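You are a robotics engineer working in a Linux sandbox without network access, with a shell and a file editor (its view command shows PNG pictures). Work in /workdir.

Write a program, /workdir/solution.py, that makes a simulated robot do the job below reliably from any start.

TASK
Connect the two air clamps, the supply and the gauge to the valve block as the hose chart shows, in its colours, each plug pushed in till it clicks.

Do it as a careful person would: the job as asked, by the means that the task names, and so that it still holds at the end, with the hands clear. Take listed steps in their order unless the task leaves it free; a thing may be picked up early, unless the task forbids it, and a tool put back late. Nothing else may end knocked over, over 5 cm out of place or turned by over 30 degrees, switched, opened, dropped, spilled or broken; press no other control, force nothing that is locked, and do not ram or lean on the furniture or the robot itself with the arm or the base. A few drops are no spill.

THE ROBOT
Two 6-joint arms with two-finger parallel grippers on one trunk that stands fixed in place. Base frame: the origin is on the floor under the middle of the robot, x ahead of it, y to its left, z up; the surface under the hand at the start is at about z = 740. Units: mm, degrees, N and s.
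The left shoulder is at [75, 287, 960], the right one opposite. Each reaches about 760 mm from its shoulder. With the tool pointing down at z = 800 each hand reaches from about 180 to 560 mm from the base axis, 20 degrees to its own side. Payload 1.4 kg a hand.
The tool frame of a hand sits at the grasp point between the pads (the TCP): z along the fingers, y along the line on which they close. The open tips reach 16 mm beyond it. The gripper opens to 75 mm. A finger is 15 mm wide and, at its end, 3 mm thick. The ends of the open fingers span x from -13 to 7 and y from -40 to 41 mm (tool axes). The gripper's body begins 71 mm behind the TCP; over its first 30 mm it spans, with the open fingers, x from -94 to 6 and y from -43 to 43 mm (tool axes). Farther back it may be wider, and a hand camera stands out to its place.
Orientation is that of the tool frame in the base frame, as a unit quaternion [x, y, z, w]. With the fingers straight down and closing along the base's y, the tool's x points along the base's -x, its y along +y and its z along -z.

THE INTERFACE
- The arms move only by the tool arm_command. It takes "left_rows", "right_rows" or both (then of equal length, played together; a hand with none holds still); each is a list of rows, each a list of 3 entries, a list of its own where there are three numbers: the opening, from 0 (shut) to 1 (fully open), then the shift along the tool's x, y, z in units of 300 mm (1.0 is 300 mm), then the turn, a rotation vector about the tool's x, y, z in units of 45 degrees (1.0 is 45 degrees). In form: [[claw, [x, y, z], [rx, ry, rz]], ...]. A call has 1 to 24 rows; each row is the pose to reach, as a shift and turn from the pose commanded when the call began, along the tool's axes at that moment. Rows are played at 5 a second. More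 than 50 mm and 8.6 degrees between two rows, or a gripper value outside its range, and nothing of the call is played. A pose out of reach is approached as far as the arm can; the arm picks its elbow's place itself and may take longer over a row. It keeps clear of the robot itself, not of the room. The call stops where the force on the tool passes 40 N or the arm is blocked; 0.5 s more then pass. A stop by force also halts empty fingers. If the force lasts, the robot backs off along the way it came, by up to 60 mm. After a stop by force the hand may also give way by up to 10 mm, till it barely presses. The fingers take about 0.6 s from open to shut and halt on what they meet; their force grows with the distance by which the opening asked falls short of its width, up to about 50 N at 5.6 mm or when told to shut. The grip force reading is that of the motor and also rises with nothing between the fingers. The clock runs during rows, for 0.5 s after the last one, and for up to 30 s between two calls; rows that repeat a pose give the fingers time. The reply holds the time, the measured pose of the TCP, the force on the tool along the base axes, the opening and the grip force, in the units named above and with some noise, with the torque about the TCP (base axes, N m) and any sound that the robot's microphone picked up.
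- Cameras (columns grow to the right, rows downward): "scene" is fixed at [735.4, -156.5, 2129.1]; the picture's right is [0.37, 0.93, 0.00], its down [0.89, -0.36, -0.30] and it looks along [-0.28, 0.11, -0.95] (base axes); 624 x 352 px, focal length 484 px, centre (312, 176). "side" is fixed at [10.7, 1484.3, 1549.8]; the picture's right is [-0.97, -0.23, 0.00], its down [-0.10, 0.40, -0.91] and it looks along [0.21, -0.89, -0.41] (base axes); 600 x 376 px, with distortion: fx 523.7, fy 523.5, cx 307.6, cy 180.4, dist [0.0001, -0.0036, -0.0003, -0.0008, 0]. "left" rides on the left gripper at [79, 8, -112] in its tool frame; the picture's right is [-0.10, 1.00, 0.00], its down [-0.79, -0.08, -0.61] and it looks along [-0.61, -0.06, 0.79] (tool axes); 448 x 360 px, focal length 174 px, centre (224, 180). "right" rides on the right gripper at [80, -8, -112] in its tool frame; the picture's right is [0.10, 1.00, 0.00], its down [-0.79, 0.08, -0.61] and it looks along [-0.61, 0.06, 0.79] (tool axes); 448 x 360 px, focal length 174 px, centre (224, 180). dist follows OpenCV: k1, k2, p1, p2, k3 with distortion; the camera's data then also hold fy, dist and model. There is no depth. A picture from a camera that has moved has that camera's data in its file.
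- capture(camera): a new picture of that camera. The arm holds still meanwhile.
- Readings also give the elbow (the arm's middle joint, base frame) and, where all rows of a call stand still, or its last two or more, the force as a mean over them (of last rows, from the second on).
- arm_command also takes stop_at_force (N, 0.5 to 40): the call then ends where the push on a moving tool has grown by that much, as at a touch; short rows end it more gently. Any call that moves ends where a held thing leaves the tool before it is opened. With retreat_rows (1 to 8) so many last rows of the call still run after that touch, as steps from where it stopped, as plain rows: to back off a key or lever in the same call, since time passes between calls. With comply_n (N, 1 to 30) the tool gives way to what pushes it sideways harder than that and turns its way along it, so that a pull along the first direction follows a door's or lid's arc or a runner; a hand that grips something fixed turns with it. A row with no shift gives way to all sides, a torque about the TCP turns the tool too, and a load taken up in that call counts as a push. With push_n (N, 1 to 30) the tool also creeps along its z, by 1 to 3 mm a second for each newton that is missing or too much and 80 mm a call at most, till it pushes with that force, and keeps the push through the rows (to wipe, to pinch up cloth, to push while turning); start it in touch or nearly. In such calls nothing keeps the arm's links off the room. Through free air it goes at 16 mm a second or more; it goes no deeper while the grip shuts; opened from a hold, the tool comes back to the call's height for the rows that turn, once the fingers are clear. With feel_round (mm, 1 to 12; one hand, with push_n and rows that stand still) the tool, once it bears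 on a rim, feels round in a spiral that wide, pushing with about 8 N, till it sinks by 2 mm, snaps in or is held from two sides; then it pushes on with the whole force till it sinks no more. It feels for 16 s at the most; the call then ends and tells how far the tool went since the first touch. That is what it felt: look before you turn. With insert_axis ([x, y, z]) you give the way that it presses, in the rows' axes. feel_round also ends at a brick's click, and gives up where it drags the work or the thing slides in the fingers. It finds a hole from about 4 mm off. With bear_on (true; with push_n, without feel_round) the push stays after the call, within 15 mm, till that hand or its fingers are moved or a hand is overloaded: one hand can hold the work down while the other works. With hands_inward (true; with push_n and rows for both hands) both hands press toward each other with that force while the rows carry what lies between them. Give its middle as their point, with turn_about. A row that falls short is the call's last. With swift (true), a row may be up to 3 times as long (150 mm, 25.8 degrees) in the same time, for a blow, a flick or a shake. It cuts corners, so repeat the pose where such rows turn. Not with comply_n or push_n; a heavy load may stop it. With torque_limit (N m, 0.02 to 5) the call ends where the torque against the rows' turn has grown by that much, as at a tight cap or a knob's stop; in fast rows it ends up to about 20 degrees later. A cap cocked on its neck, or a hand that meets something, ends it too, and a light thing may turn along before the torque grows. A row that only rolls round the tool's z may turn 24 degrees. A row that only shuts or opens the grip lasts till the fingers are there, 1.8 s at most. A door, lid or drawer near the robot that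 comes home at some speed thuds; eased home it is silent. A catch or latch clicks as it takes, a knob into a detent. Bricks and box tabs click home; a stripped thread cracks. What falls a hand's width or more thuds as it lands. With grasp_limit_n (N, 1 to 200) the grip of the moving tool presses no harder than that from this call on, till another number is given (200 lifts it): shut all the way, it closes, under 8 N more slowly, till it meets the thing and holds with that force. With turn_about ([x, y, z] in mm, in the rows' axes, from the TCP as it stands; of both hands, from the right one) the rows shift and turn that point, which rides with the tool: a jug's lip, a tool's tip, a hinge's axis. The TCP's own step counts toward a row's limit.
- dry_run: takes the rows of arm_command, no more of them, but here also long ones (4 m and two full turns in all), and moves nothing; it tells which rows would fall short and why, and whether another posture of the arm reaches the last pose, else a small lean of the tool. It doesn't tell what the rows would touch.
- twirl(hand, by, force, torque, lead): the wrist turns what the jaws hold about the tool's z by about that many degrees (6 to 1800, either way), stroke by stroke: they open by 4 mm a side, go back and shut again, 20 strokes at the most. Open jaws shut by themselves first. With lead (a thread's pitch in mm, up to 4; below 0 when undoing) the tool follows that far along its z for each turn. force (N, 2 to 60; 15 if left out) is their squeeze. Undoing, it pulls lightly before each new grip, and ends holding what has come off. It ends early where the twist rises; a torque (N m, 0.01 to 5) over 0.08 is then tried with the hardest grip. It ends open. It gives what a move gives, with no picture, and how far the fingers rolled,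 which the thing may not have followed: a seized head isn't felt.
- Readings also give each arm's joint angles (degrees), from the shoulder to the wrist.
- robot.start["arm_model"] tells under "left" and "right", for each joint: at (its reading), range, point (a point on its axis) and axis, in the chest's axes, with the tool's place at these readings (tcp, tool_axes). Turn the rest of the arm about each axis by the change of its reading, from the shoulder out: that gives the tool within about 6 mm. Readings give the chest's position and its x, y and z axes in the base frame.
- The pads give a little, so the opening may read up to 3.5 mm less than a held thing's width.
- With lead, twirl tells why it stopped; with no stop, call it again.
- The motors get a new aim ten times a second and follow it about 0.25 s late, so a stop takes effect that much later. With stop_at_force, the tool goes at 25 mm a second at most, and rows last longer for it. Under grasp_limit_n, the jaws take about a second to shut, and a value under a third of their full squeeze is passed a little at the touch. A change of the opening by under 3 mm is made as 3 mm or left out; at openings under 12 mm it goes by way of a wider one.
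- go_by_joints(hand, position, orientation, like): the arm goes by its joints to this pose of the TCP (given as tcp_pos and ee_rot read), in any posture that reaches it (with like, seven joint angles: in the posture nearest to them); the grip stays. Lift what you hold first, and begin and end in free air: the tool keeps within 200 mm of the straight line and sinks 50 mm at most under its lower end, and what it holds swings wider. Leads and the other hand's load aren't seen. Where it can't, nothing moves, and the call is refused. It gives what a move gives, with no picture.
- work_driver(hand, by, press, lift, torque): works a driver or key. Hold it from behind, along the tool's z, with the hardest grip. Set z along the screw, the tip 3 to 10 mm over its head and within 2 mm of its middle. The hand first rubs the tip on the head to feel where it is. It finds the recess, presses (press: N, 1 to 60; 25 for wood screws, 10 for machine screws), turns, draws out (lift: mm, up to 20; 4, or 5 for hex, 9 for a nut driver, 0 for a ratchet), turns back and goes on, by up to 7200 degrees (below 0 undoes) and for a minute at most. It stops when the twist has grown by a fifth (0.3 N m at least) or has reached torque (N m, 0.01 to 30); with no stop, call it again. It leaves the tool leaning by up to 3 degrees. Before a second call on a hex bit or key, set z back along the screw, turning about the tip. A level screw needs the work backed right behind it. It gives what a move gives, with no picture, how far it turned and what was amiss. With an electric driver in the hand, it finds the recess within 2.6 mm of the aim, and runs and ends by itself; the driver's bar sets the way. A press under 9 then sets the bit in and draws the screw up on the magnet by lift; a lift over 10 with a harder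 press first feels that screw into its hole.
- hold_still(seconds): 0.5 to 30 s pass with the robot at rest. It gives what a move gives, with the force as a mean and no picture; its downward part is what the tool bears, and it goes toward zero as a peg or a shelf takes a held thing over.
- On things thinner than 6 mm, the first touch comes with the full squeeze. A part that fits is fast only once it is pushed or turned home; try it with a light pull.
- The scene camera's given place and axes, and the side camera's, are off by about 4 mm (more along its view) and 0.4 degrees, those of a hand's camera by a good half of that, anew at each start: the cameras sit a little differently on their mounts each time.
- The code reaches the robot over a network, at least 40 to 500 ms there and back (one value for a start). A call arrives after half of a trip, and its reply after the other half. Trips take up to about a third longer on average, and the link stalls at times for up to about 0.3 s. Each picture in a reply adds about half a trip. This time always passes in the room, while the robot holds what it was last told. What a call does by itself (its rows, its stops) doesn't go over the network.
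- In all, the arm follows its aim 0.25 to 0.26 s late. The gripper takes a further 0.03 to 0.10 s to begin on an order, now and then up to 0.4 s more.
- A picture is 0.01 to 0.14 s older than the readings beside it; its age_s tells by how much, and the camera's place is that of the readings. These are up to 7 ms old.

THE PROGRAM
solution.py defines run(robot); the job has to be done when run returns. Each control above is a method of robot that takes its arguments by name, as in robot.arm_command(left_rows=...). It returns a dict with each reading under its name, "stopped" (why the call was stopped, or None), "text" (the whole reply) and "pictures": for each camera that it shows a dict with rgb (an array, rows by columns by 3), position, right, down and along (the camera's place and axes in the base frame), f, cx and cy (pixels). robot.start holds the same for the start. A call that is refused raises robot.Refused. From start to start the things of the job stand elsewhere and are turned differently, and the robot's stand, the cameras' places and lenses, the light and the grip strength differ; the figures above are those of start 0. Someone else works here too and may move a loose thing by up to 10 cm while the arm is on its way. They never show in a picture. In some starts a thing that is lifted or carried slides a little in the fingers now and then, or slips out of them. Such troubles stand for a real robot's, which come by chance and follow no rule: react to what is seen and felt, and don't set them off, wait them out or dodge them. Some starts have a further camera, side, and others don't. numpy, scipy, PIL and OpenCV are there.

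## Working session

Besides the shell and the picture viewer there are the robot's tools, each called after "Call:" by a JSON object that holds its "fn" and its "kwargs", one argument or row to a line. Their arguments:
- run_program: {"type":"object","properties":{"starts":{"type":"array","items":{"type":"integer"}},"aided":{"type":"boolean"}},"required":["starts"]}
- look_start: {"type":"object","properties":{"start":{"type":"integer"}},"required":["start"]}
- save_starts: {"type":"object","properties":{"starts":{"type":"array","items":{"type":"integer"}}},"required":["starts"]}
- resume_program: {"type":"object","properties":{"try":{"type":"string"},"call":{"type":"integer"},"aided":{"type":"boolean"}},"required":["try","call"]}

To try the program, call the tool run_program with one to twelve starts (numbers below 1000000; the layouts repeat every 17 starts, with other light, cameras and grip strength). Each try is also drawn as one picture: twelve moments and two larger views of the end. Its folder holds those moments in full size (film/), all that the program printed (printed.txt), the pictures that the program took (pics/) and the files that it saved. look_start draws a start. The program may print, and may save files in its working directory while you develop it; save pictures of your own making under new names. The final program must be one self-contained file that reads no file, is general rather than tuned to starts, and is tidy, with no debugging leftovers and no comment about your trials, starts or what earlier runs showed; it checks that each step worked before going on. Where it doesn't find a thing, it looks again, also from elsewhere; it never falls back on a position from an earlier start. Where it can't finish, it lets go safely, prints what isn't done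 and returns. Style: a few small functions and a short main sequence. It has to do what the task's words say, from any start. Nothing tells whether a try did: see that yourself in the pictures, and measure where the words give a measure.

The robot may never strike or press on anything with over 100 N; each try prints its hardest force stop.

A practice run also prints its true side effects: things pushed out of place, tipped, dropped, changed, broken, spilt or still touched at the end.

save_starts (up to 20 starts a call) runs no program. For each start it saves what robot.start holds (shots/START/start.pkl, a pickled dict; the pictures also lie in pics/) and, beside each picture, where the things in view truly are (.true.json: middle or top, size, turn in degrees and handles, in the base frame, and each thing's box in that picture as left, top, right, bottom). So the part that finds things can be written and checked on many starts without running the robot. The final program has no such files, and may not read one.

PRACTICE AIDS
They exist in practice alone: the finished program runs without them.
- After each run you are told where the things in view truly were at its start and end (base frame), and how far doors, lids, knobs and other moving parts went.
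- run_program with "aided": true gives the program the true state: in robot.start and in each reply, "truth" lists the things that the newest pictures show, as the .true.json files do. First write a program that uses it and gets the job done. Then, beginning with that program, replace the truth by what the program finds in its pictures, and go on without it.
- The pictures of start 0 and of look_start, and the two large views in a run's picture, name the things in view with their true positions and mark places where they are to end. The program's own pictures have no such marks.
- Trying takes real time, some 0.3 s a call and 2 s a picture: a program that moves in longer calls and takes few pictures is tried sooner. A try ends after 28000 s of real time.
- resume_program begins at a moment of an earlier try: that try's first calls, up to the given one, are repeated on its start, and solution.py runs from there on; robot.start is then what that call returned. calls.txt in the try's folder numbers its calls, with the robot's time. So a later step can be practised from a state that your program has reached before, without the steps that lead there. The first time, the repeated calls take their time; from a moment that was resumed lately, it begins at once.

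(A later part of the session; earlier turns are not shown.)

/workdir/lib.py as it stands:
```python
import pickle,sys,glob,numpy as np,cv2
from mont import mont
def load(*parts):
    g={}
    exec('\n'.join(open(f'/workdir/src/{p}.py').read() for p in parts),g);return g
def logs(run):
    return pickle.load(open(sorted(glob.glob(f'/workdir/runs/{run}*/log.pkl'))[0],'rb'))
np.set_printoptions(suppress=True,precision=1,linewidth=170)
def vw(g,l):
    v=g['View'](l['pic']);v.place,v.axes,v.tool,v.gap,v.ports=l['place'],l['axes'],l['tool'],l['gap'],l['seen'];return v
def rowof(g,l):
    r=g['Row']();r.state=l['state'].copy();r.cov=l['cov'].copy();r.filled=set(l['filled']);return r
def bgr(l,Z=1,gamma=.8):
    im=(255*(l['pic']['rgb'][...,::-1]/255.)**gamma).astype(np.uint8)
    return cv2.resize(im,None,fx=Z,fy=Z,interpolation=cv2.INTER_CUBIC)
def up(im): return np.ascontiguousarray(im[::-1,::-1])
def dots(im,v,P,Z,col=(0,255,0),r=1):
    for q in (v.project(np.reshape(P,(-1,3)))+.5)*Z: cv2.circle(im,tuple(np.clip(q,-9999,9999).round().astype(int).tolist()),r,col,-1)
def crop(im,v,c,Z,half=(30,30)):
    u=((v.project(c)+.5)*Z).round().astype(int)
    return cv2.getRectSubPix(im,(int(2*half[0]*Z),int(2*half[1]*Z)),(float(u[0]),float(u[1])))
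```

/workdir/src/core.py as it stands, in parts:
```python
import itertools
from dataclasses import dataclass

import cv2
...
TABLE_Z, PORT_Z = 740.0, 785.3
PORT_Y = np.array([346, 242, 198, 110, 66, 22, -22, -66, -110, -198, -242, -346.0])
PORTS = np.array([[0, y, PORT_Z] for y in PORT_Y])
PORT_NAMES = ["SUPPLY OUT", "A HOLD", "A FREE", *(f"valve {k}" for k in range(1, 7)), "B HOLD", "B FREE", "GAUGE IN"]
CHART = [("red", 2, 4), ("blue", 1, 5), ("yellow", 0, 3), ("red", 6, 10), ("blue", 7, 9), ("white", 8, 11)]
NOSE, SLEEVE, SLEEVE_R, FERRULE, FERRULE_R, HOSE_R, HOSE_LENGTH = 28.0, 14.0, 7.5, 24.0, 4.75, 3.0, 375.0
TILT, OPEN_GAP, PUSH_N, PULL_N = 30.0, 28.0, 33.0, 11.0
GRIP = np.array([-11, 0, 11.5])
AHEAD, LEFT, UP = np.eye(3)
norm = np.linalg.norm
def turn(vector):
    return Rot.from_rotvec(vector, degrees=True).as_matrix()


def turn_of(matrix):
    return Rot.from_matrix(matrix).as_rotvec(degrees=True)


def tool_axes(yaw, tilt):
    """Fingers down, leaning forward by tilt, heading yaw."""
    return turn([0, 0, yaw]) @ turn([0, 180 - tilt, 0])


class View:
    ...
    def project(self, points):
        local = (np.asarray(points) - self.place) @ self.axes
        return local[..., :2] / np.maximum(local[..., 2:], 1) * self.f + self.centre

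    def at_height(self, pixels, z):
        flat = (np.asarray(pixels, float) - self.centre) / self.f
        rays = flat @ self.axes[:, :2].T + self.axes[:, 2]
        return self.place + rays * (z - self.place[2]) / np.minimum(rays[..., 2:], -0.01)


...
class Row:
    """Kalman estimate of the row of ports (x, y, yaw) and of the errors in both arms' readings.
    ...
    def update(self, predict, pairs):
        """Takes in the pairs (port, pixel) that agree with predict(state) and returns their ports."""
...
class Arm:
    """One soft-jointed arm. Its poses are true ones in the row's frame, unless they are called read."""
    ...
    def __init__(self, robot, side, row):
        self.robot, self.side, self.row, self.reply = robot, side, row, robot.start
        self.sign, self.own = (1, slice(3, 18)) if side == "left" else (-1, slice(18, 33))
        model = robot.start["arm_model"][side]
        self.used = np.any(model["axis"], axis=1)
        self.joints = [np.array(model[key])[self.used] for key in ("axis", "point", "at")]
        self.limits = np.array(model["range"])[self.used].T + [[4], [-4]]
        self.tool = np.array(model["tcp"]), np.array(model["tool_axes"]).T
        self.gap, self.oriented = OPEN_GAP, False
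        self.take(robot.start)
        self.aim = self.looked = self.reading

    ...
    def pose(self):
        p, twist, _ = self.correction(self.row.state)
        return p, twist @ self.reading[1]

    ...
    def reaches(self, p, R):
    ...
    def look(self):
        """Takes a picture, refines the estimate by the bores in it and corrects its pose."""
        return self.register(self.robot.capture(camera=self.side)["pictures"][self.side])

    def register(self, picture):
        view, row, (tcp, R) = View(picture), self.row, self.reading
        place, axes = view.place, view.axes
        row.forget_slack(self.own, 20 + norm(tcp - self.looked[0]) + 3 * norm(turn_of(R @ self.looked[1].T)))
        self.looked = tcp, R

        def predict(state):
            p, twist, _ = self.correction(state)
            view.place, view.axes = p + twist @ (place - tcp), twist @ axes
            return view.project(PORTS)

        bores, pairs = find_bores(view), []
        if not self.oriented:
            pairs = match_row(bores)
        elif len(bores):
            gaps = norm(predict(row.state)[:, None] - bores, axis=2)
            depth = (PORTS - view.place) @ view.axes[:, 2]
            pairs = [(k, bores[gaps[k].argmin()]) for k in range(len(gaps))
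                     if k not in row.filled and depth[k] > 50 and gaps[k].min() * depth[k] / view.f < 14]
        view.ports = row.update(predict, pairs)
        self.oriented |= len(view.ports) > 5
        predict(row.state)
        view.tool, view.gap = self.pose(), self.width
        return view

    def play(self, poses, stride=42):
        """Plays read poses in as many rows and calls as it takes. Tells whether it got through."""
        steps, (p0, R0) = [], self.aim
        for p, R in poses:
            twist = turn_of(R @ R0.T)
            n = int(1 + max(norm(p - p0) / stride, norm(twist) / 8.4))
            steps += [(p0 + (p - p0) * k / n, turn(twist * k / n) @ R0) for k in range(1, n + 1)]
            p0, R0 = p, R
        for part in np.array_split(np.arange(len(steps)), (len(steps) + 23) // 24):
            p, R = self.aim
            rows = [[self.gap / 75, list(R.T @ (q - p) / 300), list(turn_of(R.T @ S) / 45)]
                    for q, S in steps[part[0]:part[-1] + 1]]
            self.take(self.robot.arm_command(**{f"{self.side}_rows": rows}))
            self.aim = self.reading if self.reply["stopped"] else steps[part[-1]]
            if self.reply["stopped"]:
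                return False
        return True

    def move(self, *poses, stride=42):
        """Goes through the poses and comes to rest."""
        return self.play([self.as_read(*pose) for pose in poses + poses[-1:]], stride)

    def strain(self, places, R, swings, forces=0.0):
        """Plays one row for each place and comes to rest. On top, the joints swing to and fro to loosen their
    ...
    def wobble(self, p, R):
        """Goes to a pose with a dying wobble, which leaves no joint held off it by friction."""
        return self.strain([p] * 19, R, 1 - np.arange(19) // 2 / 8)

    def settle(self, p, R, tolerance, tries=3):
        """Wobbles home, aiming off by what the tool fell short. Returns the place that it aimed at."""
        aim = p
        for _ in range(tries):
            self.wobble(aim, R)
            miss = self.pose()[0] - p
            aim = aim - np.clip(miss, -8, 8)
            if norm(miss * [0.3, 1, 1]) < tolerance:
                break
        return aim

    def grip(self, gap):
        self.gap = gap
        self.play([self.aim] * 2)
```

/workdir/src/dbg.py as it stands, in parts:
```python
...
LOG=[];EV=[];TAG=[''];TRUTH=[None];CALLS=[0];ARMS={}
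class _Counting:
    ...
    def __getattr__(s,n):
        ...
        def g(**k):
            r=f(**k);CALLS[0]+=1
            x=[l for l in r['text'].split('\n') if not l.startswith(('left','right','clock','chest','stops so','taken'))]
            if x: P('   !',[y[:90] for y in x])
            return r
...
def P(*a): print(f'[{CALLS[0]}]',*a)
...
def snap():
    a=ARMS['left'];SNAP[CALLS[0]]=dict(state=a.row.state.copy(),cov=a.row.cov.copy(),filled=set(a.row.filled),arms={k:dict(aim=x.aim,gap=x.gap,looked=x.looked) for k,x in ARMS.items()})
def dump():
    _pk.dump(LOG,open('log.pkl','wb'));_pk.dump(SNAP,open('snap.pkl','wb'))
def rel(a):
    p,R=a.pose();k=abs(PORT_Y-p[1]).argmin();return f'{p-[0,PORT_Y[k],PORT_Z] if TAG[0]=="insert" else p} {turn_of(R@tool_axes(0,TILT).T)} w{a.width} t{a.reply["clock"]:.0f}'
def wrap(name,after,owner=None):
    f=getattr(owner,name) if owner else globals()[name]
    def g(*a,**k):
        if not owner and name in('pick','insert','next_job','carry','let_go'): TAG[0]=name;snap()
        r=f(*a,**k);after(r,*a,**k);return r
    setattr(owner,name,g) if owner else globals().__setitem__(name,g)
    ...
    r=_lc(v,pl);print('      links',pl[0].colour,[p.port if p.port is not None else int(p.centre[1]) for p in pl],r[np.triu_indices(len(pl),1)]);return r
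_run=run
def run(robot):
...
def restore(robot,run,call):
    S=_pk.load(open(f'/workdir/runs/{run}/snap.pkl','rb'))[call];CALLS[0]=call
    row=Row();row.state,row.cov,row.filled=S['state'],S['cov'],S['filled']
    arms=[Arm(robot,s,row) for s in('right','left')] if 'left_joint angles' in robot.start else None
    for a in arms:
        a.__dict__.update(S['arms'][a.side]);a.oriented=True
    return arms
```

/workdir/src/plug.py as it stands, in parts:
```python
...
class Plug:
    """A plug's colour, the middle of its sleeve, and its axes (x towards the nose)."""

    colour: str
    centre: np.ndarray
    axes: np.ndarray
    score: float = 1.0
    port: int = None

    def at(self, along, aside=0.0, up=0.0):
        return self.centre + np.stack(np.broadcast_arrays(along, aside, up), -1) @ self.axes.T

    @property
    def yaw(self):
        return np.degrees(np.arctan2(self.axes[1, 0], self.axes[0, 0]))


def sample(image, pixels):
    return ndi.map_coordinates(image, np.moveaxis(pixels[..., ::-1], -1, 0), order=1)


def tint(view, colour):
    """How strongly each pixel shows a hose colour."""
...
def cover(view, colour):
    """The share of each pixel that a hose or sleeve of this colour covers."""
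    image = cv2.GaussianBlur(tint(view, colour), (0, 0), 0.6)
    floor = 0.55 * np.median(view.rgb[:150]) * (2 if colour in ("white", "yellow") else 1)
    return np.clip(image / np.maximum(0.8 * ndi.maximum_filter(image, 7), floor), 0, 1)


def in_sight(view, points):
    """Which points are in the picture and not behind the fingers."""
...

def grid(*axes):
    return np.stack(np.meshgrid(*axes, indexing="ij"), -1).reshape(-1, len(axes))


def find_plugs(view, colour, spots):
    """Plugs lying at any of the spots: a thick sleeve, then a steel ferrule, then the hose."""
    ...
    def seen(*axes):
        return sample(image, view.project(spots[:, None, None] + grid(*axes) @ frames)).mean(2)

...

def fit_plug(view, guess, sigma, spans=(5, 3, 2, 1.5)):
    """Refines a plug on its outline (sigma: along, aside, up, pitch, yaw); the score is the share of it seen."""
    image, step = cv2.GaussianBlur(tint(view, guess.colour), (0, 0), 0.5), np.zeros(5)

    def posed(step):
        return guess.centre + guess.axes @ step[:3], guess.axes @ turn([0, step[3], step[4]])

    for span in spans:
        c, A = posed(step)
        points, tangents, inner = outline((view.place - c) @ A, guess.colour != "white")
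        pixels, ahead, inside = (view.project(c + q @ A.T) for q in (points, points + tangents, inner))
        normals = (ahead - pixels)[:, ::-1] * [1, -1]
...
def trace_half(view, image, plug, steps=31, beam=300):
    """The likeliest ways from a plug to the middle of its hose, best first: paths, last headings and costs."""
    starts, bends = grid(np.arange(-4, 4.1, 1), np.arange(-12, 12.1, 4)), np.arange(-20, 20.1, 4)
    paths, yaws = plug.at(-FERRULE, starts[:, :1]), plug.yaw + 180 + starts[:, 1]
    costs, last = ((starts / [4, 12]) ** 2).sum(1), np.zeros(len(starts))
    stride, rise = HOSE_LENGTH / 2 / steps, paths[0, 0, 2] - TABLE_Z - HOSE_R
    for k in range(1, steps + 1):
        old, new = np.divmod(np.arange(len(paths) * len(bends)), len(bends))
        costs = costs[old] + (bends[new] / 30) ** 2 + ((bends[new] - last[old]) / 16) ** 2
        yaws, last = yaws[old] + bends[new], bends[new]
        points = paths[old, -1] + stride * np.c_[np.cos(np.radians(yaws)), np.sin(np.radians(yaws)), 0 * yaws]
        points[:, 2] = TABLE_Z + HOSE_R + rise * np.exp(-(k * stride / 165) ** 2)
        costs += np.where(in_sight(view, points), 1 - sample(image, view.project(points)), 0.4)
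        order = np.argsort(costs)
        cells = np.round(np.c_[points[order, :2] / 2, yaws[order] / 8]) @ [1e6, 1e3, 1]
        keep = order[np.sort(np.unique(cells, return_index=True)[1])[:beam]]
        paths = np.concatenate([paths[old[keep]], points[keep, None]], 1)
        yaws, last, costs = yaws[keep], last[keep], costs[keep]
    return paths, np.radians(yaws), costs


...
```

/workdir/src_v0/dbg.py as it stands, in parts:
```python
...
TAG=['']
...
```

View /workdir/v.png

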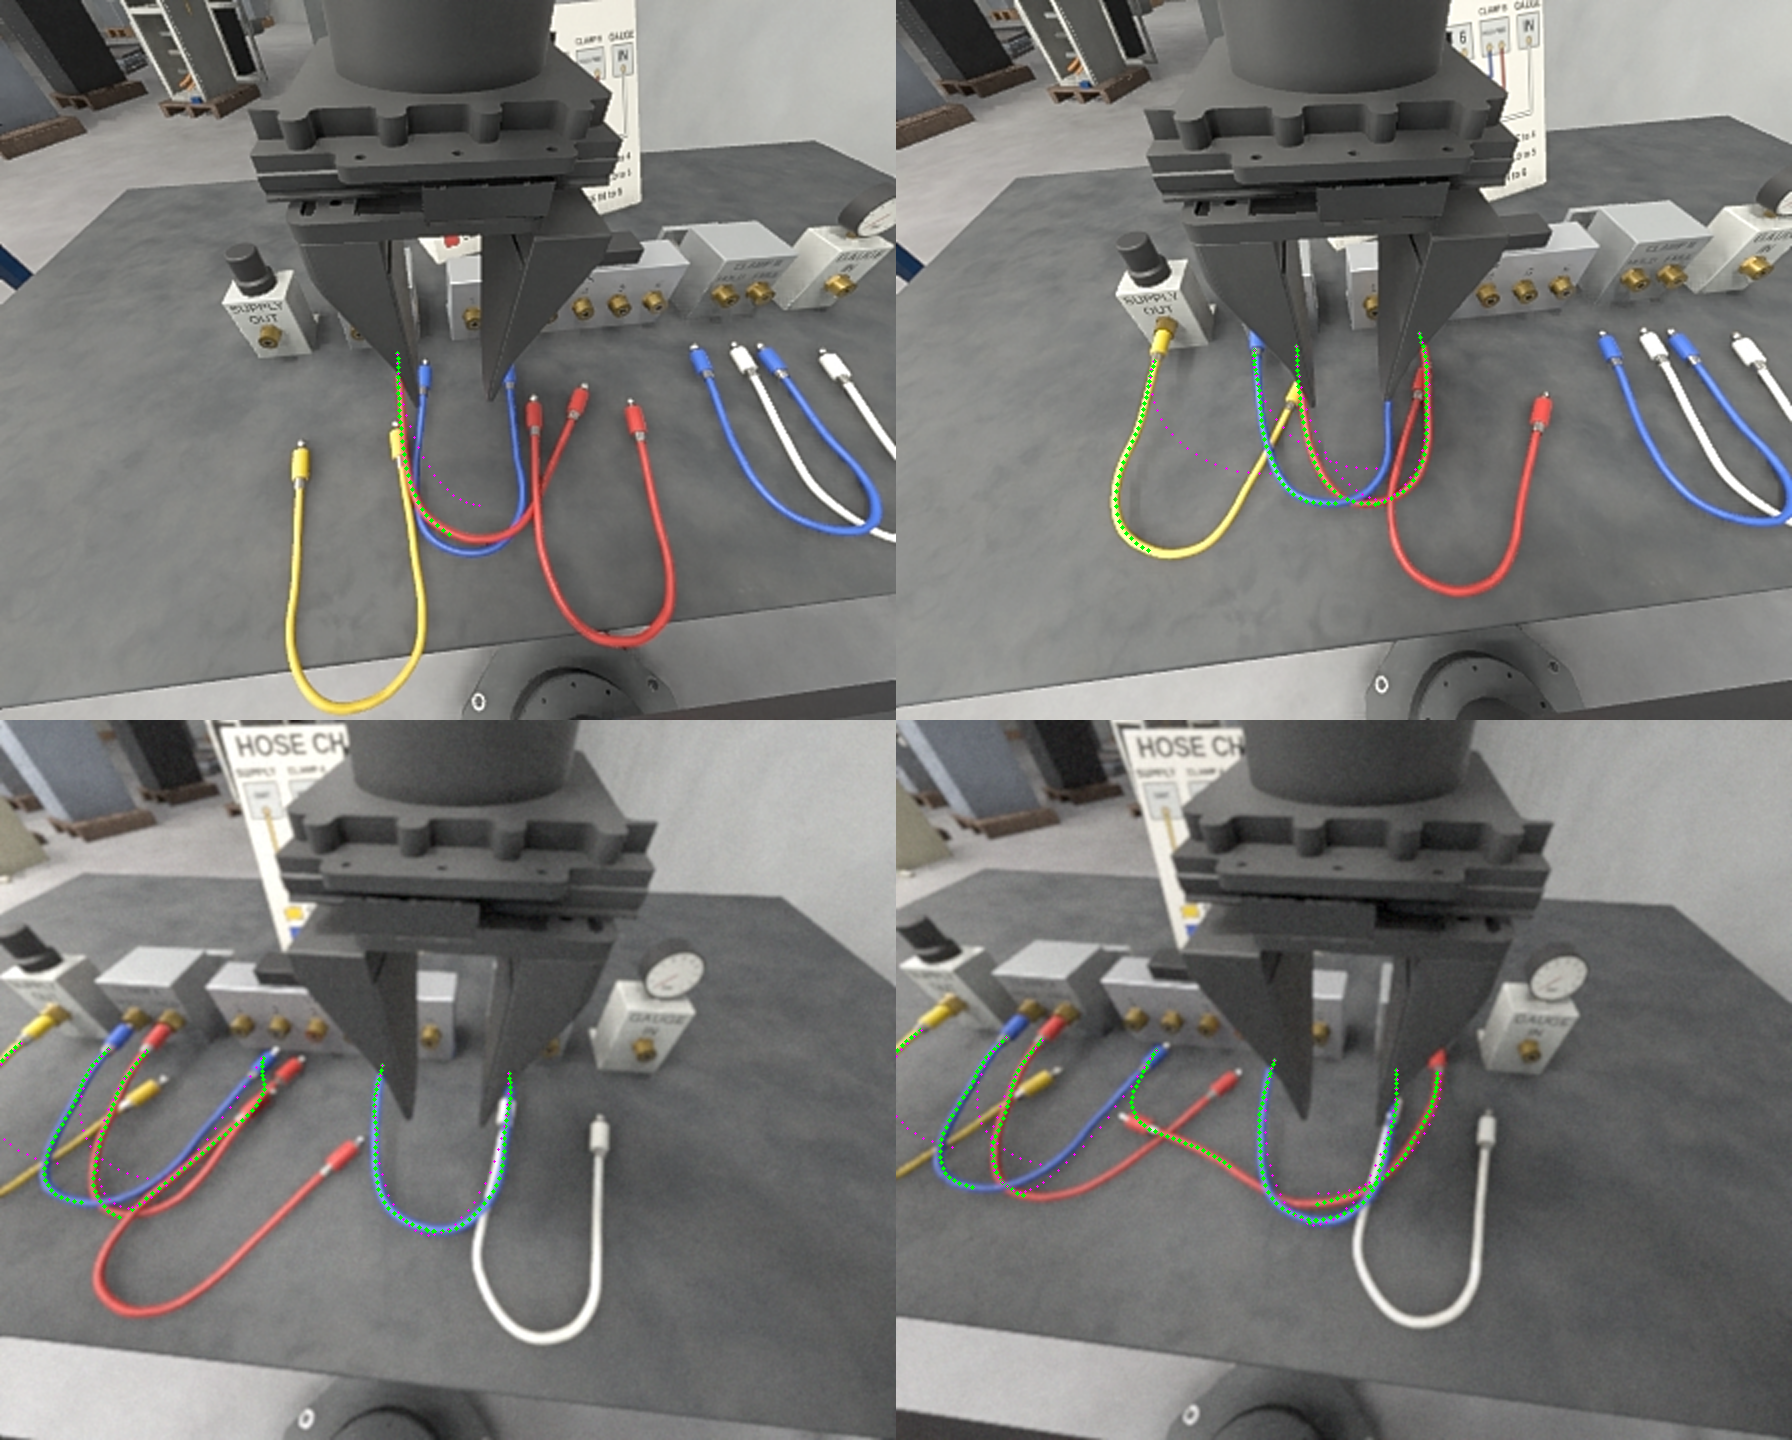

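```bash
cd /workdir && ls runs | tail -14; sed -n '355,420p' runs/023*/solution.py | cut -c1-200; cat runs/023*/printed.txt | cut -c1-160; cat runs/024*/printed.txt | cut -c1-160 | head -30;  sed -n '/^def run/,$p' runs/024*/solution.py | cut -c1-200 | tail -25
```

```text
023_start0
024_start0
025_start0
025_start1
025_start3
025_start6
026_start1
027_start1
027_start2
027_start5
028_start1
029_start1
029_start2
030_start1
def dump(): _pk.dump(LOG,open('log.pkl','wb'))
def show(a,t='',p=None,R=None):
    q,S=a.pose()
    if p is None: print(t,a.reply['clock'],q,turn_of(S@tool_axes(0,TILT).T),np.array(a.get('wrist_force')),a.get('finger_gap'),a.reply['stopped'] or '')
    else: print(t,a.reply['clock'],q-p,turn_of(S@R.T),np.array(a.get('wrist_force')),a.get('finger_gap'),a.reply['stopped'] or '')
def extra(a):
    x=[l for l in a.reply['text'].split('\n') if not l.startswith(('left','right','clock','chest','stop'))]
    if x: print('   ',x,[k for k in a.reply if not k.startswith(('left','right','clock','chest','stop','text','pict'))])
def resume(robot,run,k=-1,side='left'):
    L=_pk.load(open(f'/workdir/runs/{run}/log.pkl','rb'))
    cell=Cell();a=Arm(robot,side,cell);a.reply=robot.hold_still(seconds=.5);a.aim=a.reading();a.opening=0
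    cell.state=L[k]['state'];cell.cov*=0.001;a.slack=L[k]['slack'];a.oriented=True
    return cell,a
def run(robot):
    cell,a=resume(robot,'013_start0',-3)
    b=Arm(robot,'right',cell);b.reply=a.reply;b.aim=b.reading();b.oriented=True;b.opening=0
    cell.state[12:]=[0.3,0.7,0.2,-1.4,0.7,-0.6,0.7,1.5,-6.5]
    R=tool_axes(cell.yaw,TILT);d=heading(cell.yaw)
    base=a.aim[0]+[0,0,0.],a.aim[1];p0=a.pose()[0]
    def truth():
        r=robot.capture(camera='left');print([t['centre'] for t in r.get('truth',[]) if t['name']=='blue hose plug' and t['centre'][1]>170])
    def ramp(F,base):
        fs=list(np.linspace(0,F,13)[1:])+list(np.linspace(F,0,13)[1:])
        ok=a.play([a.pressing(base[0],base[1],d*f) for f in fs]);show(a,f'{F}',p0,R);extra(a);return ok
    for F in (26,30,34,38):
        if not ramp(F,base): break
        truth()
    truth()
    a.aim=a.reading()
    a.grip(24);truth();a.move(a.pose()[0]+[-30,0,50],R);a.move([350,300,900],R);truth()
    b.move([380,-50,900],tool_axes(60,30));b.move([400,60,830],tool_axes(75,40))
    b.settle([440,160,800],tool_axes(70,40),tries=1);show(b);robot.capture(camera='right')
    b.settle([430,170,810],tool_axes(90,10),tries=1);show(b);robot.capture(camera='right')
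    dump()
26 107.0 [ 0.7  0.1  0.4] [-0.0 -0.0  0.2] [-2.4 -0.4  0.6] 13.3 
[[470.0, 192.0, 785.0]]
30 110.4 [ 5.3  1.0  2.4] [-0.2 -1.0  0.6] [ 0.6 -1.8 -1.6] 13.3 stopped in row 14 (left hand): the arm was blocked; the commanded pose is now the measured one
[[472.0, 192.0, 786.0]]
[[472.0, 192.0, 785.0]]
[[472.0, 192.0, 785.0]]
 122.4 [ 440.5  160.8  803.5] [ 6.2 -9.4 70.0] [ 0.1 -1.1  0.2] 0.0 
 123.8 [ 444.3  175.2  820.6] [ 0.0 -3.3 76.6] [-1.7 -2.7  1.2] 0.0 
[188.1, 261.8, 1198.1]
right_tcp_pos: [279.9, -300.1, 998.8]
right_ee_rot: [0.004, 1.0, -0.001, -0.004]
right_wrist_force: [-0.5, 0.6, 0.9]
right_ft_torque: [-0.02, 0.0, 0.0]
right_finger_gap: 75.1
right_finger_force: 0.1
right_joint angles: [-0.1, -1.3, 0.0, 101.7, 80.1, 90.1, 0.4]
right_elbow: [73.9, -299.8, 1223.9]
left joints allow a turn about the tool's z of: [140.0, -100.0]
chest position: [0.1, -0.0, 960.1]
chest axes: [[1.0, -0.0001, 0.0], [0.0001, 1.0, 0.0], [0.0, 0.0, 1.0]]
stops so far: 1
stopped in row 14 (left hand): the arm was blocked; the commanded pose is now the measured one
-5 115.3 [-0.1 -0.2  0.2] [-0.2 -0.6  0.4] [ 3.6 -1.9 -1.8] 13.3 
[[472.0, 192.0, 786.0]]
-9 119.3 [-0.2 -0.4  0.1] [-0.2 -0.6  0.4] [ 3.1 -1.5 -3.1] 13.3 
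[[472.0, 192.0, 786.0]]
-12 123.3 [-0.4 -0.3 -0.1] [-0.3 -0.7  0.3] [ 1.8 -1.1 -3.3] 13.3 
[[472.0, 192.0, 785.0]]
-15 127.3 [-0.5 -0.3 -0.3] [-0.3 -0.7  0.3] [ 1.5 -1.0 -2.9] 13.3 
[[472.0, 192.0, 785.0]]
-20 131.3 [-20.1   0.4 -13.7] [ 0.8  3.1 -0.3] [-0.1 -1.1 -2.5] 13.7 
[[454.0, 192.0, 773.0]]
def run(robot):
    print(robot.start['text'][-600:])
    cell,a=resume(robot,'013_start0',-3)
    R=tool_axes(cell.yaw,TILT);d=heading(cell.yaw)
    base=a.aim[0]+[-3,0,-1.],a.aim[1];p0=a.pose()[0]
    def truth():
        r=robot.capture(camera='left');print([t['centre'] for t in r.get('truth',[]) if t['name']=='blue hose plug' and t['centre'][1]>170])
    def ramp(F,base):
        fs=list(np.linspace(0,F,9)[1:])+list(np.linspace(F,0,9)[1:])
        ok=a.play([a.pressing(base[0],base[1],d*f) for f in fs]);show(a,f'{F}',p0,R);extra(a);return ok
    for F in (-5,-9,-12,-15,-20,-25):
        if not ramp(F,base): break
        truth()
        if a.pose()[0][0]<p0[0]-12: break
    dump()
```

```bash
cd /workdir && mkdir -p src_v1 && cp src/*.py src_v1/ && python3 - <<'E'
s=open('src/core.py').read()
s=s.replace('''TILT, OPEN_GAP, PUSH_N, PULL_N = 30.0, 28.0, 33.0, 11.0
GRIP = np.array([-11, 0, 11.5])
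''','''COLOUR = {port: colour for colour, *ports in CHART for port in ports}
TILT, OPEN_GAP, REST_Z = 30.0, 26.0, TABLE_Z + SLEEVE_R
GRIP = np.array([-14, 0, 10.0])
''')
s=s.replace('''CHART = [("red", 2, 4), ("blue", 1, 5), ("yellow", 0, 3), ("red", 6, 10), ("blue", 7, 9), ("white", 8, 11)]
''','''CHART = [("red", 2, 4), ("blue", 1, 5), ("yellow", 0, 3), ("red", 6, 10), ("blue", 7, 9), ("white", 8, 11)]
''')
s=s.replace('''            pairs = [(k, bores[gaps[k].argmin()]) for k in range(len(gaps))
                     if k not in row.filled and depth[k] > 50 and gaps[k].min() * depth[k] / view.f < 14]
        view.ports = row.update(predict, pairs)
''','''            pairs = [(k, bores[gaps[k].argmin()]) for k in range(len(gaps))
                     if depth[k] > 50 and gaps[k].min() * depth[k] / view.f < (4 if k in row.filled else 14)]
        view.ports = row.update(predict, pairs)
        row.filled -= set(view.ports)
''')
s=s.replace('''            self.aim = self.reading if self.reply["stopped"] else steps[part[-1]]
''','''            self.aim = self.reading if self.reply["stopped"] else steps[part[-1]]
            self.clicked |= bool(re.search(r"heard:.*(snap|click)", self.reply["text"]))
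''')
s=s.replace("self.gap, self.oriented = OPEN_GAP, False","self.gap, self.oriented, self.clicked = OPEN_GAP, False, False")
s=s.replace("import itertools\n","import itertools\nimport re\n")
s=s.replace('''def tool_axes(yaw''','''def grid(*axes):
    return np.stack(np.meshgrid(*axes, indexing="ij"), -1).reshape(-1, len(axes))


def tool_axes(yaw''')
open('src/core.py','w').write(s)
s=open('src/plug.py').read()
s=s.replace('''def grid(*axes):
    return np.stack(np.meshgrid(*axes, indexing="ij"), -1).reshape(-1, len(axes))


''','')
s=s.replace("    port: int = None\n","    port: int = None\n    mate: \"Plug\" = None\n")
s=s.replace("1 - sample(image, view.project(points)), 0.4)","1 - sample(image, view.project(points)), 0.25)")
s=s.replace('''def fit_plug(view, guess, sigma, spans=(5, 3, 2, 1.5)):
    """Refines a plug on its outline (sigma: along, aside, up, pitch, yaw); the score is the share of it seen."""
    image, step = cv2.GaussianBlur(tint(view, guess.colour), (0, 0), 0.5), np.zeros(5)
''','''def fit_plug(view, guess, sigma, spans=(5, 3, 2, 1.5), start=0.0):
    """Refines a plug on its outline (sigma: along, aside, up, pitch, yaw); the score is the share of it seen."""
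    image, step = cv2.GaussianBlur(tint(view, guess.colour), (0, 0), 0.5), np.r_[start, np.zeros(4)]
''')
open('src/plug.py','w').write(s)
E
cat > src/plan.py <<'E'


def seated(port):
    return Plug(COLOUR[port], PORTS[port] - SLEEVE * AHEAD, np.eye(3), port=port)


def loose_plugs(views, colour, filled):
    """The plugs of one colour that lie on the table, each as its best view shows it."""
    spots, found = grid(np.arange(-330, 20, 2.5), np.arange(-650, 650, 2.5), [REST_Z]), []
    for view in views:
        fitted = view.at_height(view.project(PORTS[[k for k in filled if COLOUR[k] == colour]] - SLEEVE * AHEAD), REST_Z)
        for guess in find_plugs(view, colour, spots[in_sight(view, spots)]):
            plug = fit_plug(view, guess, np.array([4, 4, 1.2, 3, 8]), (3, 2, 1.5))
            if plug.score * guess.score > 0.3 and plug.score > 0.55 and (norm(fitted - guess.centre, axis=1) > 16).all():
                plug.score *= guess.score * min(1, 300 / norm(view.place - plug.centre))
                found.append(plug)
    plugs = []
    for plug in sorted(found, key=lambda plug: -plug.score):
        if all(norm(plug.centre - other.centre) > 14 for other in plugs):
            plugs.append(plug)
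    return plugs


def pair_up(view, ends, complete):
    """The pairs of ends that clearly belong to one hose each."""
    links = link_costs(view, ends) - (28 if complete else 16)
    pairs = [pair for pair in itertools.combinations(range(len(ends)), 2) if links[pair] < 0]
    choices = [(), *zip(pairs), *(two for two in itertools.combinations(pairs, 2) if not set(two[0]) & set(two[1]))]
    costs = np.array([sum(links[pair] for pair in choice) for choice in choices])
    likely = [set(choice) for choice, cost in zip(choices, costs) if cost < costs.min() + 4]
    return [(ends[i], ends[j]) for i, j in set.intersection(*likely)]


def assign_ports(views, colour, filled):
    """The loose plugs of one colour; those whose hose can be followed get their mate and their port."""
    routes = [ports for c, *ports in CHART if c == colour and not filled.issuperset(ports)]
    ends = [seated(port) for route in routes for port in route if port in filled]
    loose = loose_plugs(views, colour, filled)[:2 * len(routes) + 1 - len(ends)] if routes else []
    ends += loose
    if len(routes) == 1 and len(ends) == 2 and loose:
        hoses = [ends]
    else:
        hoses = pair_up(views[0], ends, len(ends) >= 2 * len(routes)) if loose else []
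    hoses.sort(key=lambda hose: -hose[0].centre[1] - hose[1].centre[1])
    fresh = [route for route in routes if filled.isdisjoint(route)]
    for k, (one, other) in enumerate(hoses):
        one.mate, other.mate = other, one
        if one.port is not None and other.port is None:
            other.port = next(sum(route) - one.port for route in routes if one.port in route)
        elif one.port is None and fresh:
            on_left = k == 0 if len(hoses) == 2 else one.centre[1] + other.centre[1] > 0
            swap = (other.centre - one.centre) @ (one.axes[:, 1] + other.axes[:, 1]) > 0
            one.port, other.port = fresh.pop(0 if on_left else -1)[::-1 if swap else 1]
    return loose


def raised(port, curved=True):
    """Where a plug fitted at this port and the first half of its hose will hang."""
    other = next(sum(ports) - port for _, *ports in CHART if port in ports)
    across, angles = (PORT_Y[other] - PORT_Y[port]) / 2, np.linspace(0, np.pi / 2, 30)
    deep = np.sqrt(2 * (HOSE_LENGTH / np.pi) ** 2 - across ** 2)
    hose = seated(port).at(-FERRULE - deep * np.sin(angles), curved * across * (1 - np.cos(angles)), -12 * angles ** 2)
    return np.r_[seated(port).at(np.arange(-20, 15, 7)), hose]


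def cramp(plug, hoses, shifts=np.zeros(3)):
    """How much raised hoses (0 to 1) are in the way of fingers that take this plug, were it shifted so."""
    local = (hoses - plug.centre - shifts[..., None, :]) @ turn(plug.yaw * UP)
    along = abs(local[..., 0] - GRIP[0] - 3 + np.tan(np.radians(TILT)) * (hoses[:, 2] - REST_Z - GRIP[2]))
    room = np.interp(hoses[:, 0], [-90, -50], [26, 46])
    return (np.clip((26 - along) / 10, 0, 1) * np.clip((room - abs(local[..., 1])) / 10, 0, 1)).max(-1, initial=0)


class Scene:
    """What one survey shows: the loose plugs and the raised hoses of the fitted ones."""

    def __init__(self, views, filled):
        self.views, self.filled = views, filled
        colours = sorted(set(COLOUR.values()))
        self.covers = [np.max([cover(view, colour) for colour in colours], axis=0) for view in views]
        self.plugs = [plug for colour in colours for plug in assign_ports(views, colour, filled)]
        self.hoses = np.zeros((0, 3))
        for port in filled:
            path = trace_half(views[0], cover(views[0], COLOUR[port]), seated(port), beam=100)[0][0]
            self.hoses = np.r_[self.hoses, raised(port)[:5], path]

    def effort(self, plug, along=0):
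        """How hard it is to take a plug so far along its axis: what hangs above and what lies beside it."""
        feet = plug.at(*grid(np.arange(-14, 7, 3) + along, [-16, -14, -12, 12, 14, 16], [-3]).T)
        slants = [abs((view.place - plug.centre) @ plug.axes[:, 1]) / (view.place[2] - TABLE_Z)
                  + norm(view.place - plug.centre) / 500 - 3 * in_sight(view, feet).mean() for view in self.views]
        k = np.argmin(slants)
        lying = np.mean(sample(self.covers[k], self.views[k].project(feet)) > 0.5)
        return 1.5 * cramp(plug, self.hoses, along * plug.axes[:, 0]) + 2 * lying

    def harms(self, plug):
        """For each other loose plug, how much more it would be buried once this one is fitted."""
        hose = raised(plug.port, curved=plug.mate.port in self.filled)
        return {other: max(0, cramp(other, hose) - cramp(other, self.hoses)) for other in self.plugs if other is not plug}

    def cost(self, plug):
        y, mate = plug.centre[1], plug.mate.centre[1]
        twists = plug.mate.port not in self.filled and (mate - y) * (mate - PORT_Y[plug.port]) < 0
        return self.effort(plug) + sum(self.harms(plug).values()) + 2 * twists

    def free_spots(self, plug, urgent):
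        """Places to lay a plug down, best first: off other plugs, and clear of hoses now and later."""
        level = Plug(plug.colour, np.zeros(3), np.eye(3))
        spots = grid([-120, -100, -80], plug.centre[1] + np.arange(-132, 133, 4), [REST_Z])
        way = abs(spots[:, 1] - plug.centre[1])
        costs = 3 * cramp(level, self.hoses, spots) + way / 200 + abs(spots[:, 0] + 95) / 200
        costs += 4 * cramp(plug, self.hoses) * np.clip((way - 45) / 40, 0, 2)
        for port in set(range(len(PORTS))) - self.filled - {plug.port}:
            hose = np.r_[raised(port), raised(port, curved=False)]
            costs += (2 if port == urgent else 0.5) * cramp(level, hose, spots)
        for other in self.plugs:
            if other is not plug:
                gaps = abs(spots[:, None] - other.at(np.arange(-25, 30, 10)))
                costs += 2 * (np.clip((32 - gaps[..., 1]) / 10, 0, 1) * (gaps[..., 0] < 38)).max(1)
        if plug.port is not None:
            costs += abs(spots[:, 1] - PORT_Y[plug.port]) / 400
        return spots[np.argsort(costs)]
E
cat > src/job.py <<'E'


def park(arm):
    arm.move((np.array([230, arm.sign * 400, 980]) - np.r_[arm.row.state[:2], 0], tool_axes(0, 0)))


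def find_row(arm):
    """Looks for the row of ports, then at it from several sides to learn the arm's errors."""
    for x, y, z, tilt in ((330, 60, 900, 40), (360, 160, 900, 35), (300, -20, 880, 40), (400, 60, 920, 30)):
        arm.move((np.array([x, arm.sign * y, z]) - np.r_[arm.row.state[:2], 0], tool_axes(0, tilt)))
        arm.look()
        if arm.oriented:
            break
    else:
        return False
    for x, y, z, yaw, tilt in ((-80, 70, 830, 0, 35), (-110, 330, 850, -25, 30), (-90, 180, 830, 25, 25)):
        arm.move((np.array([x, arm.sign * y, z]), tool_axes(arm.sign * yaw, tilt)))
        arm.look()
    return True


def survey(arm, again):
    """A far view and two near ones of this arm's side, from elsewhere when it looks again."""
    views, shift = [], np.array([[0, 0], [-25, -65], [15, 65]][again % 3])
    for x, y, z in ((-200, 150, 950), (-80, 320, 860), (-80, 110, 860)):
        arm.move((np.r_[(shift + [x, y]) * [1, arm.sign], z], tool_axes(0, 0)))
        views.append(arm.look())
    return Scene(views, arm.row.filled)


def grasp_pose(plug, along=0):
    axes = turn(plug.yaw * UP)
    return np.r_[plug.centre[:2], REST_Z] + axes @ (GRIP + along * AHEAD), axes @ tool_axes(0, TILT)


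def find_again(view, plug):
    """The plug as a close view shows it, if it still lies there."""
    spots = plug.at(*grid(np.arange(-15, 16, 1.5), np.arange(-7.5, 8, 1.5)).T)
    near = [other for other in find_plugs(view, plug.colour, spots) if other.axes[:, 0] @ plug.axes[:, 0] > 0.9]
    if not near:
        return None
    found = fit_plug(view, near[0], np.array([4, 3, 1.2, 3, 6]), (5, 3, 2, 1.5, 1.5))
    found.centre += 0.5 * ((plug.centre - found.centre) @ found.axes[:, 0]) * found.axes[:, 0]
    return found


def pick(arm, plug, along=0):
    """Takes a plug by the back of its sleeve, or so far along its axis, with the fingertips on the table."""
    p, R = grasp_pose(plug, along)
    above = 38 * UP - 12 * plug.axes[:, 0]
    arm.move((p + above + 45 * UP, R), (p + above + 10 * UP, R))
    plug = find_again(arm.look(), plug)
    if plug is None:
        return False
    p, R = grasp_pose(plug, along)
    aim = arm.settle(p + above, R, 2.5, 2) - above
    arm.strain(aim + np.outer(np.clip(np.linspace(0.9, -0.4, 13), -0.03, 1), above), R, np.linspace(0.8, 0.3, 13))
    if abs((arm.pose()[0] - p) @ plug.axes).max() > 7:
        return False
    arm.grip(2)
    return (11.5 if along == 0 else 3.2) < arm.width < 15.5


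def carry(arm, goal, height):
    """Draws the held plug back, lifts it so high and brings the level hand to the goal."""
    (p, R), level = arm.pose(), tool_axes(0, TILT)
    clear = p - 25 * R[:, 2] * [1, 1, 0] + 6 * UP
    clear[0] = min(clear[0], -70)
    over = np.array([min(goal[0], -85), goal[1], height])
    arm.move((clear, R), (np.r_[clear[:2], height], R), (over, level), (goal, level), stride=20)


def passes_fitted(arm, y):
    low, high = sorted((arm.pose()[0][1], y))
    return any(low - 25 < PORT_Y[port] < high + 25 for port in arm.row.filled)


def let_go(arm):
    arm.grip(OPEN_GAP)
    p, R = arm.pose()
    arm.move((p - 45 * R[:, 2], R), (np.r_[p[:2] - 55 * R[:2, 2], 870], R))


def held_plug(view, colour):
    """The plug between the fingers in the tool's frame, if it sits well enough to be pushed in."""
    p, R = view.tool
    axes = R @ tool_axes(0, TILT).T
    guess = Plug(colour, p - axes @ GRIP, axes)
    plug = max((fit_plug(view, guess, np.array([5, 2, 1.2, 8, 1.5]), start=start) for start in (0, 7, -7)),
               key=lambda plug: plug.score)
    ahead = (plug.centre - p) @ plug.axes[:, 0]
    if view.gap < 11 or plug.score < 0.6 or not 7 < ahead < 24 or norm(turn_of(plug.axes @ axes.T)) > 14:
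        return None
    return Plug(colour, (plug.centre - p) @ R, R.T @ plug.axes)


def offer(held, nose):
    """The tool pose that has the held plug level, with its nose there."""
    R = turn(AHEAD * -np.degrees(np.arcsin(held.axes[1, 2]))) @ held.axes.T
    return nose - R @ held.at(NOSE), R


def before(arm, port):
    """The place from which the hand's camera sees the bore between the fingers, over the held plug."""
    return PORTS[port] + GRIP + [-NOSE - 22, 3 * arm.sign, -6]


def sight(arm, port):
    """A picture taken at rest before the port that shows its bore, or enough others."""
    for aside in (0, 0, 4, -4):
        arm.wobble(before(arm, port) + aside * LEFT, tool_axes(0, TILT))
        arm.aim_from_here()
        view = arm.look()
        if port in view.ports or len(view.ports) > 2 or arm.width < 11:
            break
    return view


def insert(arm, port):
    """Feeds the nose into the bore along the camera's line of sight, then pushes until it clicks."""
    advance = np.r_[np.linspace(-5, 5, 14), np.linspace(6, 11, 4), [11] * 6]
    feed = np.c_[advance, 0 * advance, -SIGHT_SLOPE * np.minimum(advance, 2)]
    for aside in (0, 0, 1.5, -1.5):
        held = held_plug(sight(arm, port), COLOUR[port])
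        if held is None:
            return False
        mouth, R = offer(held, PORTS[port] + aside * LEFT)
        aim, arm.clicked = arm.settle(mouth + feed[0], R, 0.9) - feed[0], False
        arm.strain(aim + feed, R, 0.6, np.interp(np.arange(24), [13, 16, 19, 20, 23], [0, 3, 11, 11, 0]))
        for force, depth in ((33, 7), (36, 10), (38, 10)):
            if not arm.clicked and arm.pose()[0][0] - mouth[0] > depth:
                arm.strain([aim + [15, 0, -1]] * 24, R, 0.5, np.interp(np.arange(24), [-1, 8, 13, 22], [0, force, force, 0]))
        if arm.clicked:
            return True
        arm.strain(aim + np.outer(np.linspace(0, -30, 9), AHEAD), R, 0.6)
    return False


def connect(arm, plug):
    if pick(arm, plug):
        goal = before(arm, plug.port)
        carry(arm, goal, goal[2] + 42 * passes_fitted(arm, goal[1]))
        if insert(arm, plug.port):
            arm.row.filled.add(plug.port)
        elif arm.width > 11:
            carry(arm, np.array([-95, goal[1], REST_Z]) + GRIP, goal[2])
    let_go(arm)
    return plug.port in arm.row.filled


def shift(arm, scene, plug, urgent, tries):
    """Lays a plug down at a free spot, taking it wherever it is easiest to get at."""
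    along = min((0, -20, -42), key=lambda along: scene.effort(plug, along) - along / 150 + (along == -21 * (tries % 3)) * 0)
    level = tool_axes(0, TILT)
    goals = (spot + GRIP + along * AHEAD for spot in scene.free_spots(plug, urgent))
    goal = next((goal for goal in goals if arm.reaches(goal, level)), None)
    if goal is not None and pick(arm, plug, along):
        over = passes_fitted(arm, goal[1]) and cramp(plug, scene.hoses) < 0.5
        carry(arm, goal, goal[2] + (75 if over else 10))
    let_go(arm)


def step(arm, scene, failures, shifts):
    """Fits the easiest plug or, if none is easy, moves what is in the way. Tells whether there was anything to do."""
    jobs = [plug for plug in scene.plugs if plug.port is not None and arm.sign * PORT_Y[plug.port] > -30
            and arm.reaches(*grasp_pose(plug))]
    if not any(arm.sign * PORT_Y[plug.port] > 0 for plug in jobs):
        return False
    plug = min(jobs, key=lambda plug: scene.cost(plug) + 0.7 * failures[plug.port] + 0.5 * (arm.sign * PORT_Y[plug.port] < 0)
               - 0.15 * (plug.mate.port in scene.filled) - 0.1 * (plug.colour == "red"))
    port = plug.port
    troubles = {**scene.harms(plug), plug: scene.effort(plug) + 0.7 * failures[port]}
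    worst = max((other for other in troubles if arm.reaches(*grasp_pose(other))), key=troubles.get)
    if troubles[worst] > 0.6 + 0.5 * shifts[port]:
        shift(arm, scene, worst, port, shifts[port])
        shifts[port] += 1
    elif not connect(arm, plug):
        failures[port] += 1
    return True


def work(arms):
    row, (failures, shifts) = arms[0].row, np.zeros((2, len(PORTS)), int)
    for arm in arms * 3:
        ports, again = {port for port in range(len(PORTS)) if arm.sign * PORT_Y[port] > 0}, 0
        if ports <= row.filled or not (arm.oriented or find_row(arm)):
            continue
        while not ports <= row.filled and again < 3 and failures.sum() + shifts.sum() < BUDGET:
            again = 0 if step(arm, survey(arm, again), failures, shifts) else again + 1
        park(arm)


BUDGET, SIGHT_SLOPE = 14, 0.42


def run(robot):
    row = Row()
    arms = [Arm(robot, side, row) for side in ("left", "right")]
    park(arms[1])
    work(arms)
E
python3 - <<'E'
s=open('/workdir/src/core.py').read()
s=s.replace('''    def settle(self, p, R, tolerance, tries=3):''','''    def aim_from_here(self):
        """Counts later moves from where the tool has come to rest, rather than from where it was told to."""
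        self.aim = self.reading

    def settle(self, p, R, tolerance, tries=3):''')
open('/workdir/src/core.py','w').write(s)
s=open('/workdir/src/dbg.py').read()
a=s.index("def wrap(");b=s.index("_run=run")
s=s[:a]+'''def wrap(name,after,owner=None,before=None):
    f=getattr(owner,name) if owner else globals()[name]
    def g(*a,**k):
        if not owner and name in('pick','insert','survey','carry','let_go'): TAG[0]=name;snap()
        if before: before(*a,**k)
        r=f(*a,**k);after(r,*a,**k);return r
    setattr(owner,name,g) if owner else globals().__setitem__(name,g)
def ps(p): return f'{p.colour} {p.centre[:2].round().astype(int)} y{p.yaw:.0f} s{p.score:.2f}'
def _sv(r,arm,again):
    P('SURVEY',arm.side,'pic',len(LOG)-3,sorted(arm.row.filled),f't{arm.reply["clock"]:.0f}')
    for p in sorted(r.plugs,key=lambda p:-p.centre[1]):
        if arm.sign*p.centre[1]>-160: print('       ',ps(p),'->',p.port,f'e{r.effort(p):.2f}','' if p.port is None else f'c{r.cost(p):.2f}')
    dump()
wrap('survey',_sv)
wrap('connect',lambda *a:None,before=lambda arm,p:P('CONNECT',ps(p),'->',p.port))
wrap('shift',lambda *a:None,before=lambda arm,sc,p,*a:P('SHIFT',ps(p),a))
wrap('find_again',lambda r,v,p:P('   again',r and ps(r),r and (r.centre-p.centre)@p.axes,'pic',len(LOG)-1))
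wrap('pick',lambda r,arm,p,al=0:P('  pick',al,r,rel(arm)))
wrap('carry',lambda r,arm,g,h:P('  carry',g,round(h),'err',arm.pose()[0]-g,'w',arm.width))
wrap('let_go',lambda r,arm:None)
def _hp(r,v,c):
    T=tool_axes(0,TILT);P('  held',None if r is None else f'{T@r.centre} {turn_of(T@r.axes)}','w',v.gap,'ports',LOG[-1]['seen'],'pic',len(LOG)-1)
wrap('held_plug',_hp)
MOUTH=[(np.zeros(3),np.eye(3))]
wrap('offer',lambda r,*a:MOUTH.__setitem__(0,r))
def _d(arm):
    p,R=arm.pose();return f'{p-MOUTH[0][0]} {turn_of(R@MOUTH[0][1].T)}'
def _st(r,arm,p,R,s,f=0):
    if np.max(f)>0: P(f'   push {np.max(f):.0f}',_d(arm))
    else: P('   wob',len(p),arm.pose()[0]-p[-1])
wrap('strain',_st,Arm)
wrap('insert',lambda r,arm,port:P(' insert',port,r))
_lc=link_costs
def link_costs(v,pl):
    r=_lc(v,pl);print('      links',pl[0].colour,[f'P{p.port}' if p.port is not None else int(p.centre[1]) for p in pl],r[np.triu_indices(len(pl),1)]);return r
'''+s[b:]
s=s.replace("if x: P('   !',[y[:90] for y in x])","if x: P('   !',[y.replace('; the commanded pose is now the measured one','').replace('stopped in ','')[:90] for y in x])")
s=s.replace("arms={k:dict(aim=x.aim,gap=x.gap,looked=x.looked)","arms={k:dict(aim=x.aim,gap=x.gap,looked=x.looked,oriented=x.oriented)").replace(";a.oriented=True","").replace("for s in('right','left')] if","for s in('left','right')] if")
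s=s.replace("    dump()\nwrap('survey'","wrap('survey'")
open('/workdir/src/dbg.py','w').write(s)
E
./mk.sh core plug plan job dbg; cat > t7.py <<'E'
from lib import *
import time
g=load('core','plug','plan','job');globals().update({k:v for k,v in g.items() if not k.startswith('__')})
L=logs(sys.argv[1])
far=[i for i,l in enumerate(L) if l['tag']=='survey' and l['tool'][0][2]>920]
for i in [far[int(k)] for k in sys.argv[2:]]:
    t=time.time();sc=Scene([vw(g,l) for l in L[i:i+3]],L[i]['filled']);print(i,L[i]['filled'],round(time.time()-t,1))
    for p in sorted(sc.plugs,key=lambda p:-p.centre[1]):
        print('   ',p.colour,p.centre[:2],round(p.yaw),p.port,'effort',[round(float(sc.effort(p,a)),2) for a in(0,-20,-42)],p.port is not None and round(sc.cost(p),2),sc.free_spots(p,None)[0][:2])
E
python3 t7.py 026 0 1 6 11
```

```text
8 set() 1.2
    yellow [-135.8  300.1] 7 0 effort [0.0, 0.0, 0.0] 0.0 [-100.   300.1]
    yellow [-124.9  204.1] 7 3 effort [0.0, 0.19, 0.76] 1.82 [-120.   148.1]
    blue [-47.8 173.8] -3 1 effort [0.0, 0.0, 0.0] 0.0 [-100.   241.8]
    red [-120.8  112.9] 9 2 effort [0.0, 0.0, 0.0] 2.0 [-100.   112.9]
    blue [-50.1  77.3] -3 5 effort [0.0, 0.0, 0.0] 1.09 [-120.   149.3]
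    red [-135.3   52. ] 10 6 effort [0.0, 0.0, 0.0] 0.47 [-100.  -76.]
    red [-108.1   16.1] 7 4 effort [0.0, 0.0, 0.0] 1.99 [-100.     4.1]
    red [-119.6  -41.9] 8 10 effort [0.29, 0.0, 0.0] 1.29 [-100.   -37.9]
    blue [ -57.9 -150.4] -13 7 effort [0.43, 0.0, 0.0] 1.09 [-80.  -78.4]
    white [ -64.  -197.2] -12 8 effort [0.33, 0.0, 0.0] 0.55 [-100.  -109.2]
    blue [ -70.3 -227.8] -7 9 effort [0.38, 0.0, 0.0] 1.38 [-100.  -231.8]
    white [ -86.1 -289.9] -18 11 effort [0.52, 0.0, 0.0] 0.52 [-100.  -289.9]
14 {2} 1.2
    yellow [-135.3  300.2] 7 0 effort [0.0, 0.0, 0.0] 0.0 [-100.   300.2]
    yellow [-124.2  204.2] 7 3 effort [1.79, 2.45, 1.83] 2.79 [-120.   160.2]
    blue [-42.  174.3] -6 1 effort [1.5, 1.5, 1.5] 1.5 [-80.  166.3]
    blue [-47.3  76.8] -7 5 effort [0.0, 0.0, 0.19] 1.0 [-80.  104.8]
    red [-106.7   60.9] -13 6 effort [0.0, 0.14, 1.1] 1.0 [-100.   112.9]
    red [-94.9   9.8] -35 4 effort [0.0, 0.0, 0.0] 2.0 [-100.     1.8]
    red [-123.1  -42. ] -12 10 effort [0.0, 0.0, 0.0] 1.0 [-100.  -38.]
    blue [ -57.4 -150.6] -13 7 effort [0.19, 0.0, 0.0] 0.23 [-80.  -82.6]
    white [ -63.1 -199.6] -12 8 effort [0.29, 0.0, 0.0] 0.52 [-100.  -111.6]
    blue [ -69.2 -230.5] -7 9 effort [0.38, 0.0, 0.0] 1.38 [-100.  -230.5]
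    white [ -84.5 -293.6] -17 11 effort [0.57, 0.0, 0.0] 0.57 [-100.  -293.6]
57 {0, 1, 2, 4} 1.2
    yellow [-70.1 204.4] -25 3 effort [1.88, 2.17, 1.55] 1.88 [-100.   164.4]
    blue [-13.2  85.2] -17 5 effort [1.5, 1.5, 0.23] 1.5 [-120.    41.2]
    red [-74.1  67.8] -27 6 effort [1.6, 2.26, 2.17] 2.6 [-100.    47.8]
    red [-125.3  -39.7] -34 10 effort [0.0, 0.0, 0.0] 1.0 [-100.   -39.7]
    blue [ -57.5 -150.4] -13 7 effort [0.38, 0.0, 0.0] 0.38 [-80.  -86.4]
    white [ -60.7 -202. ] -11 8 effort [0.43, 0.0, 0.0] 0.68 [-100. -110.]
    blue [ -67.1 -233.1] -6 9 effort [0.43, 0.0, 0.0] 1.43 [-100.  -233.1]
    white [ -82.7 -295.9] -13 11 effort [0.67, 0.0, 0.0] 0.67 [-100.  -295.9]
83 {0, 1, 2, 4, 7, 9} 1.1
    blue [-11.3  93.8] -17 5 effort [2.07, 0.26, 0.0] 2.07 [-80.  101.8]
    red [-20.1  59.8] -21 6 effort [2.07, 1.55, 0.41] 3.07 [-100.    23.8]
    red [-125.   -36.9] -33 10 effort [0.0, 0.0, 0.0] 0.0 [-100.   -36.9]
    white [ -59.2 -198.3] -10 8 effort [2.5, 2.5, 2.5] 2.5 [-100.  -162.3]
    white [ -82.1 -292.1] -14 11 effort [0.0, 0.0, 0.0] 0.0 [-100.  -292.1]
```

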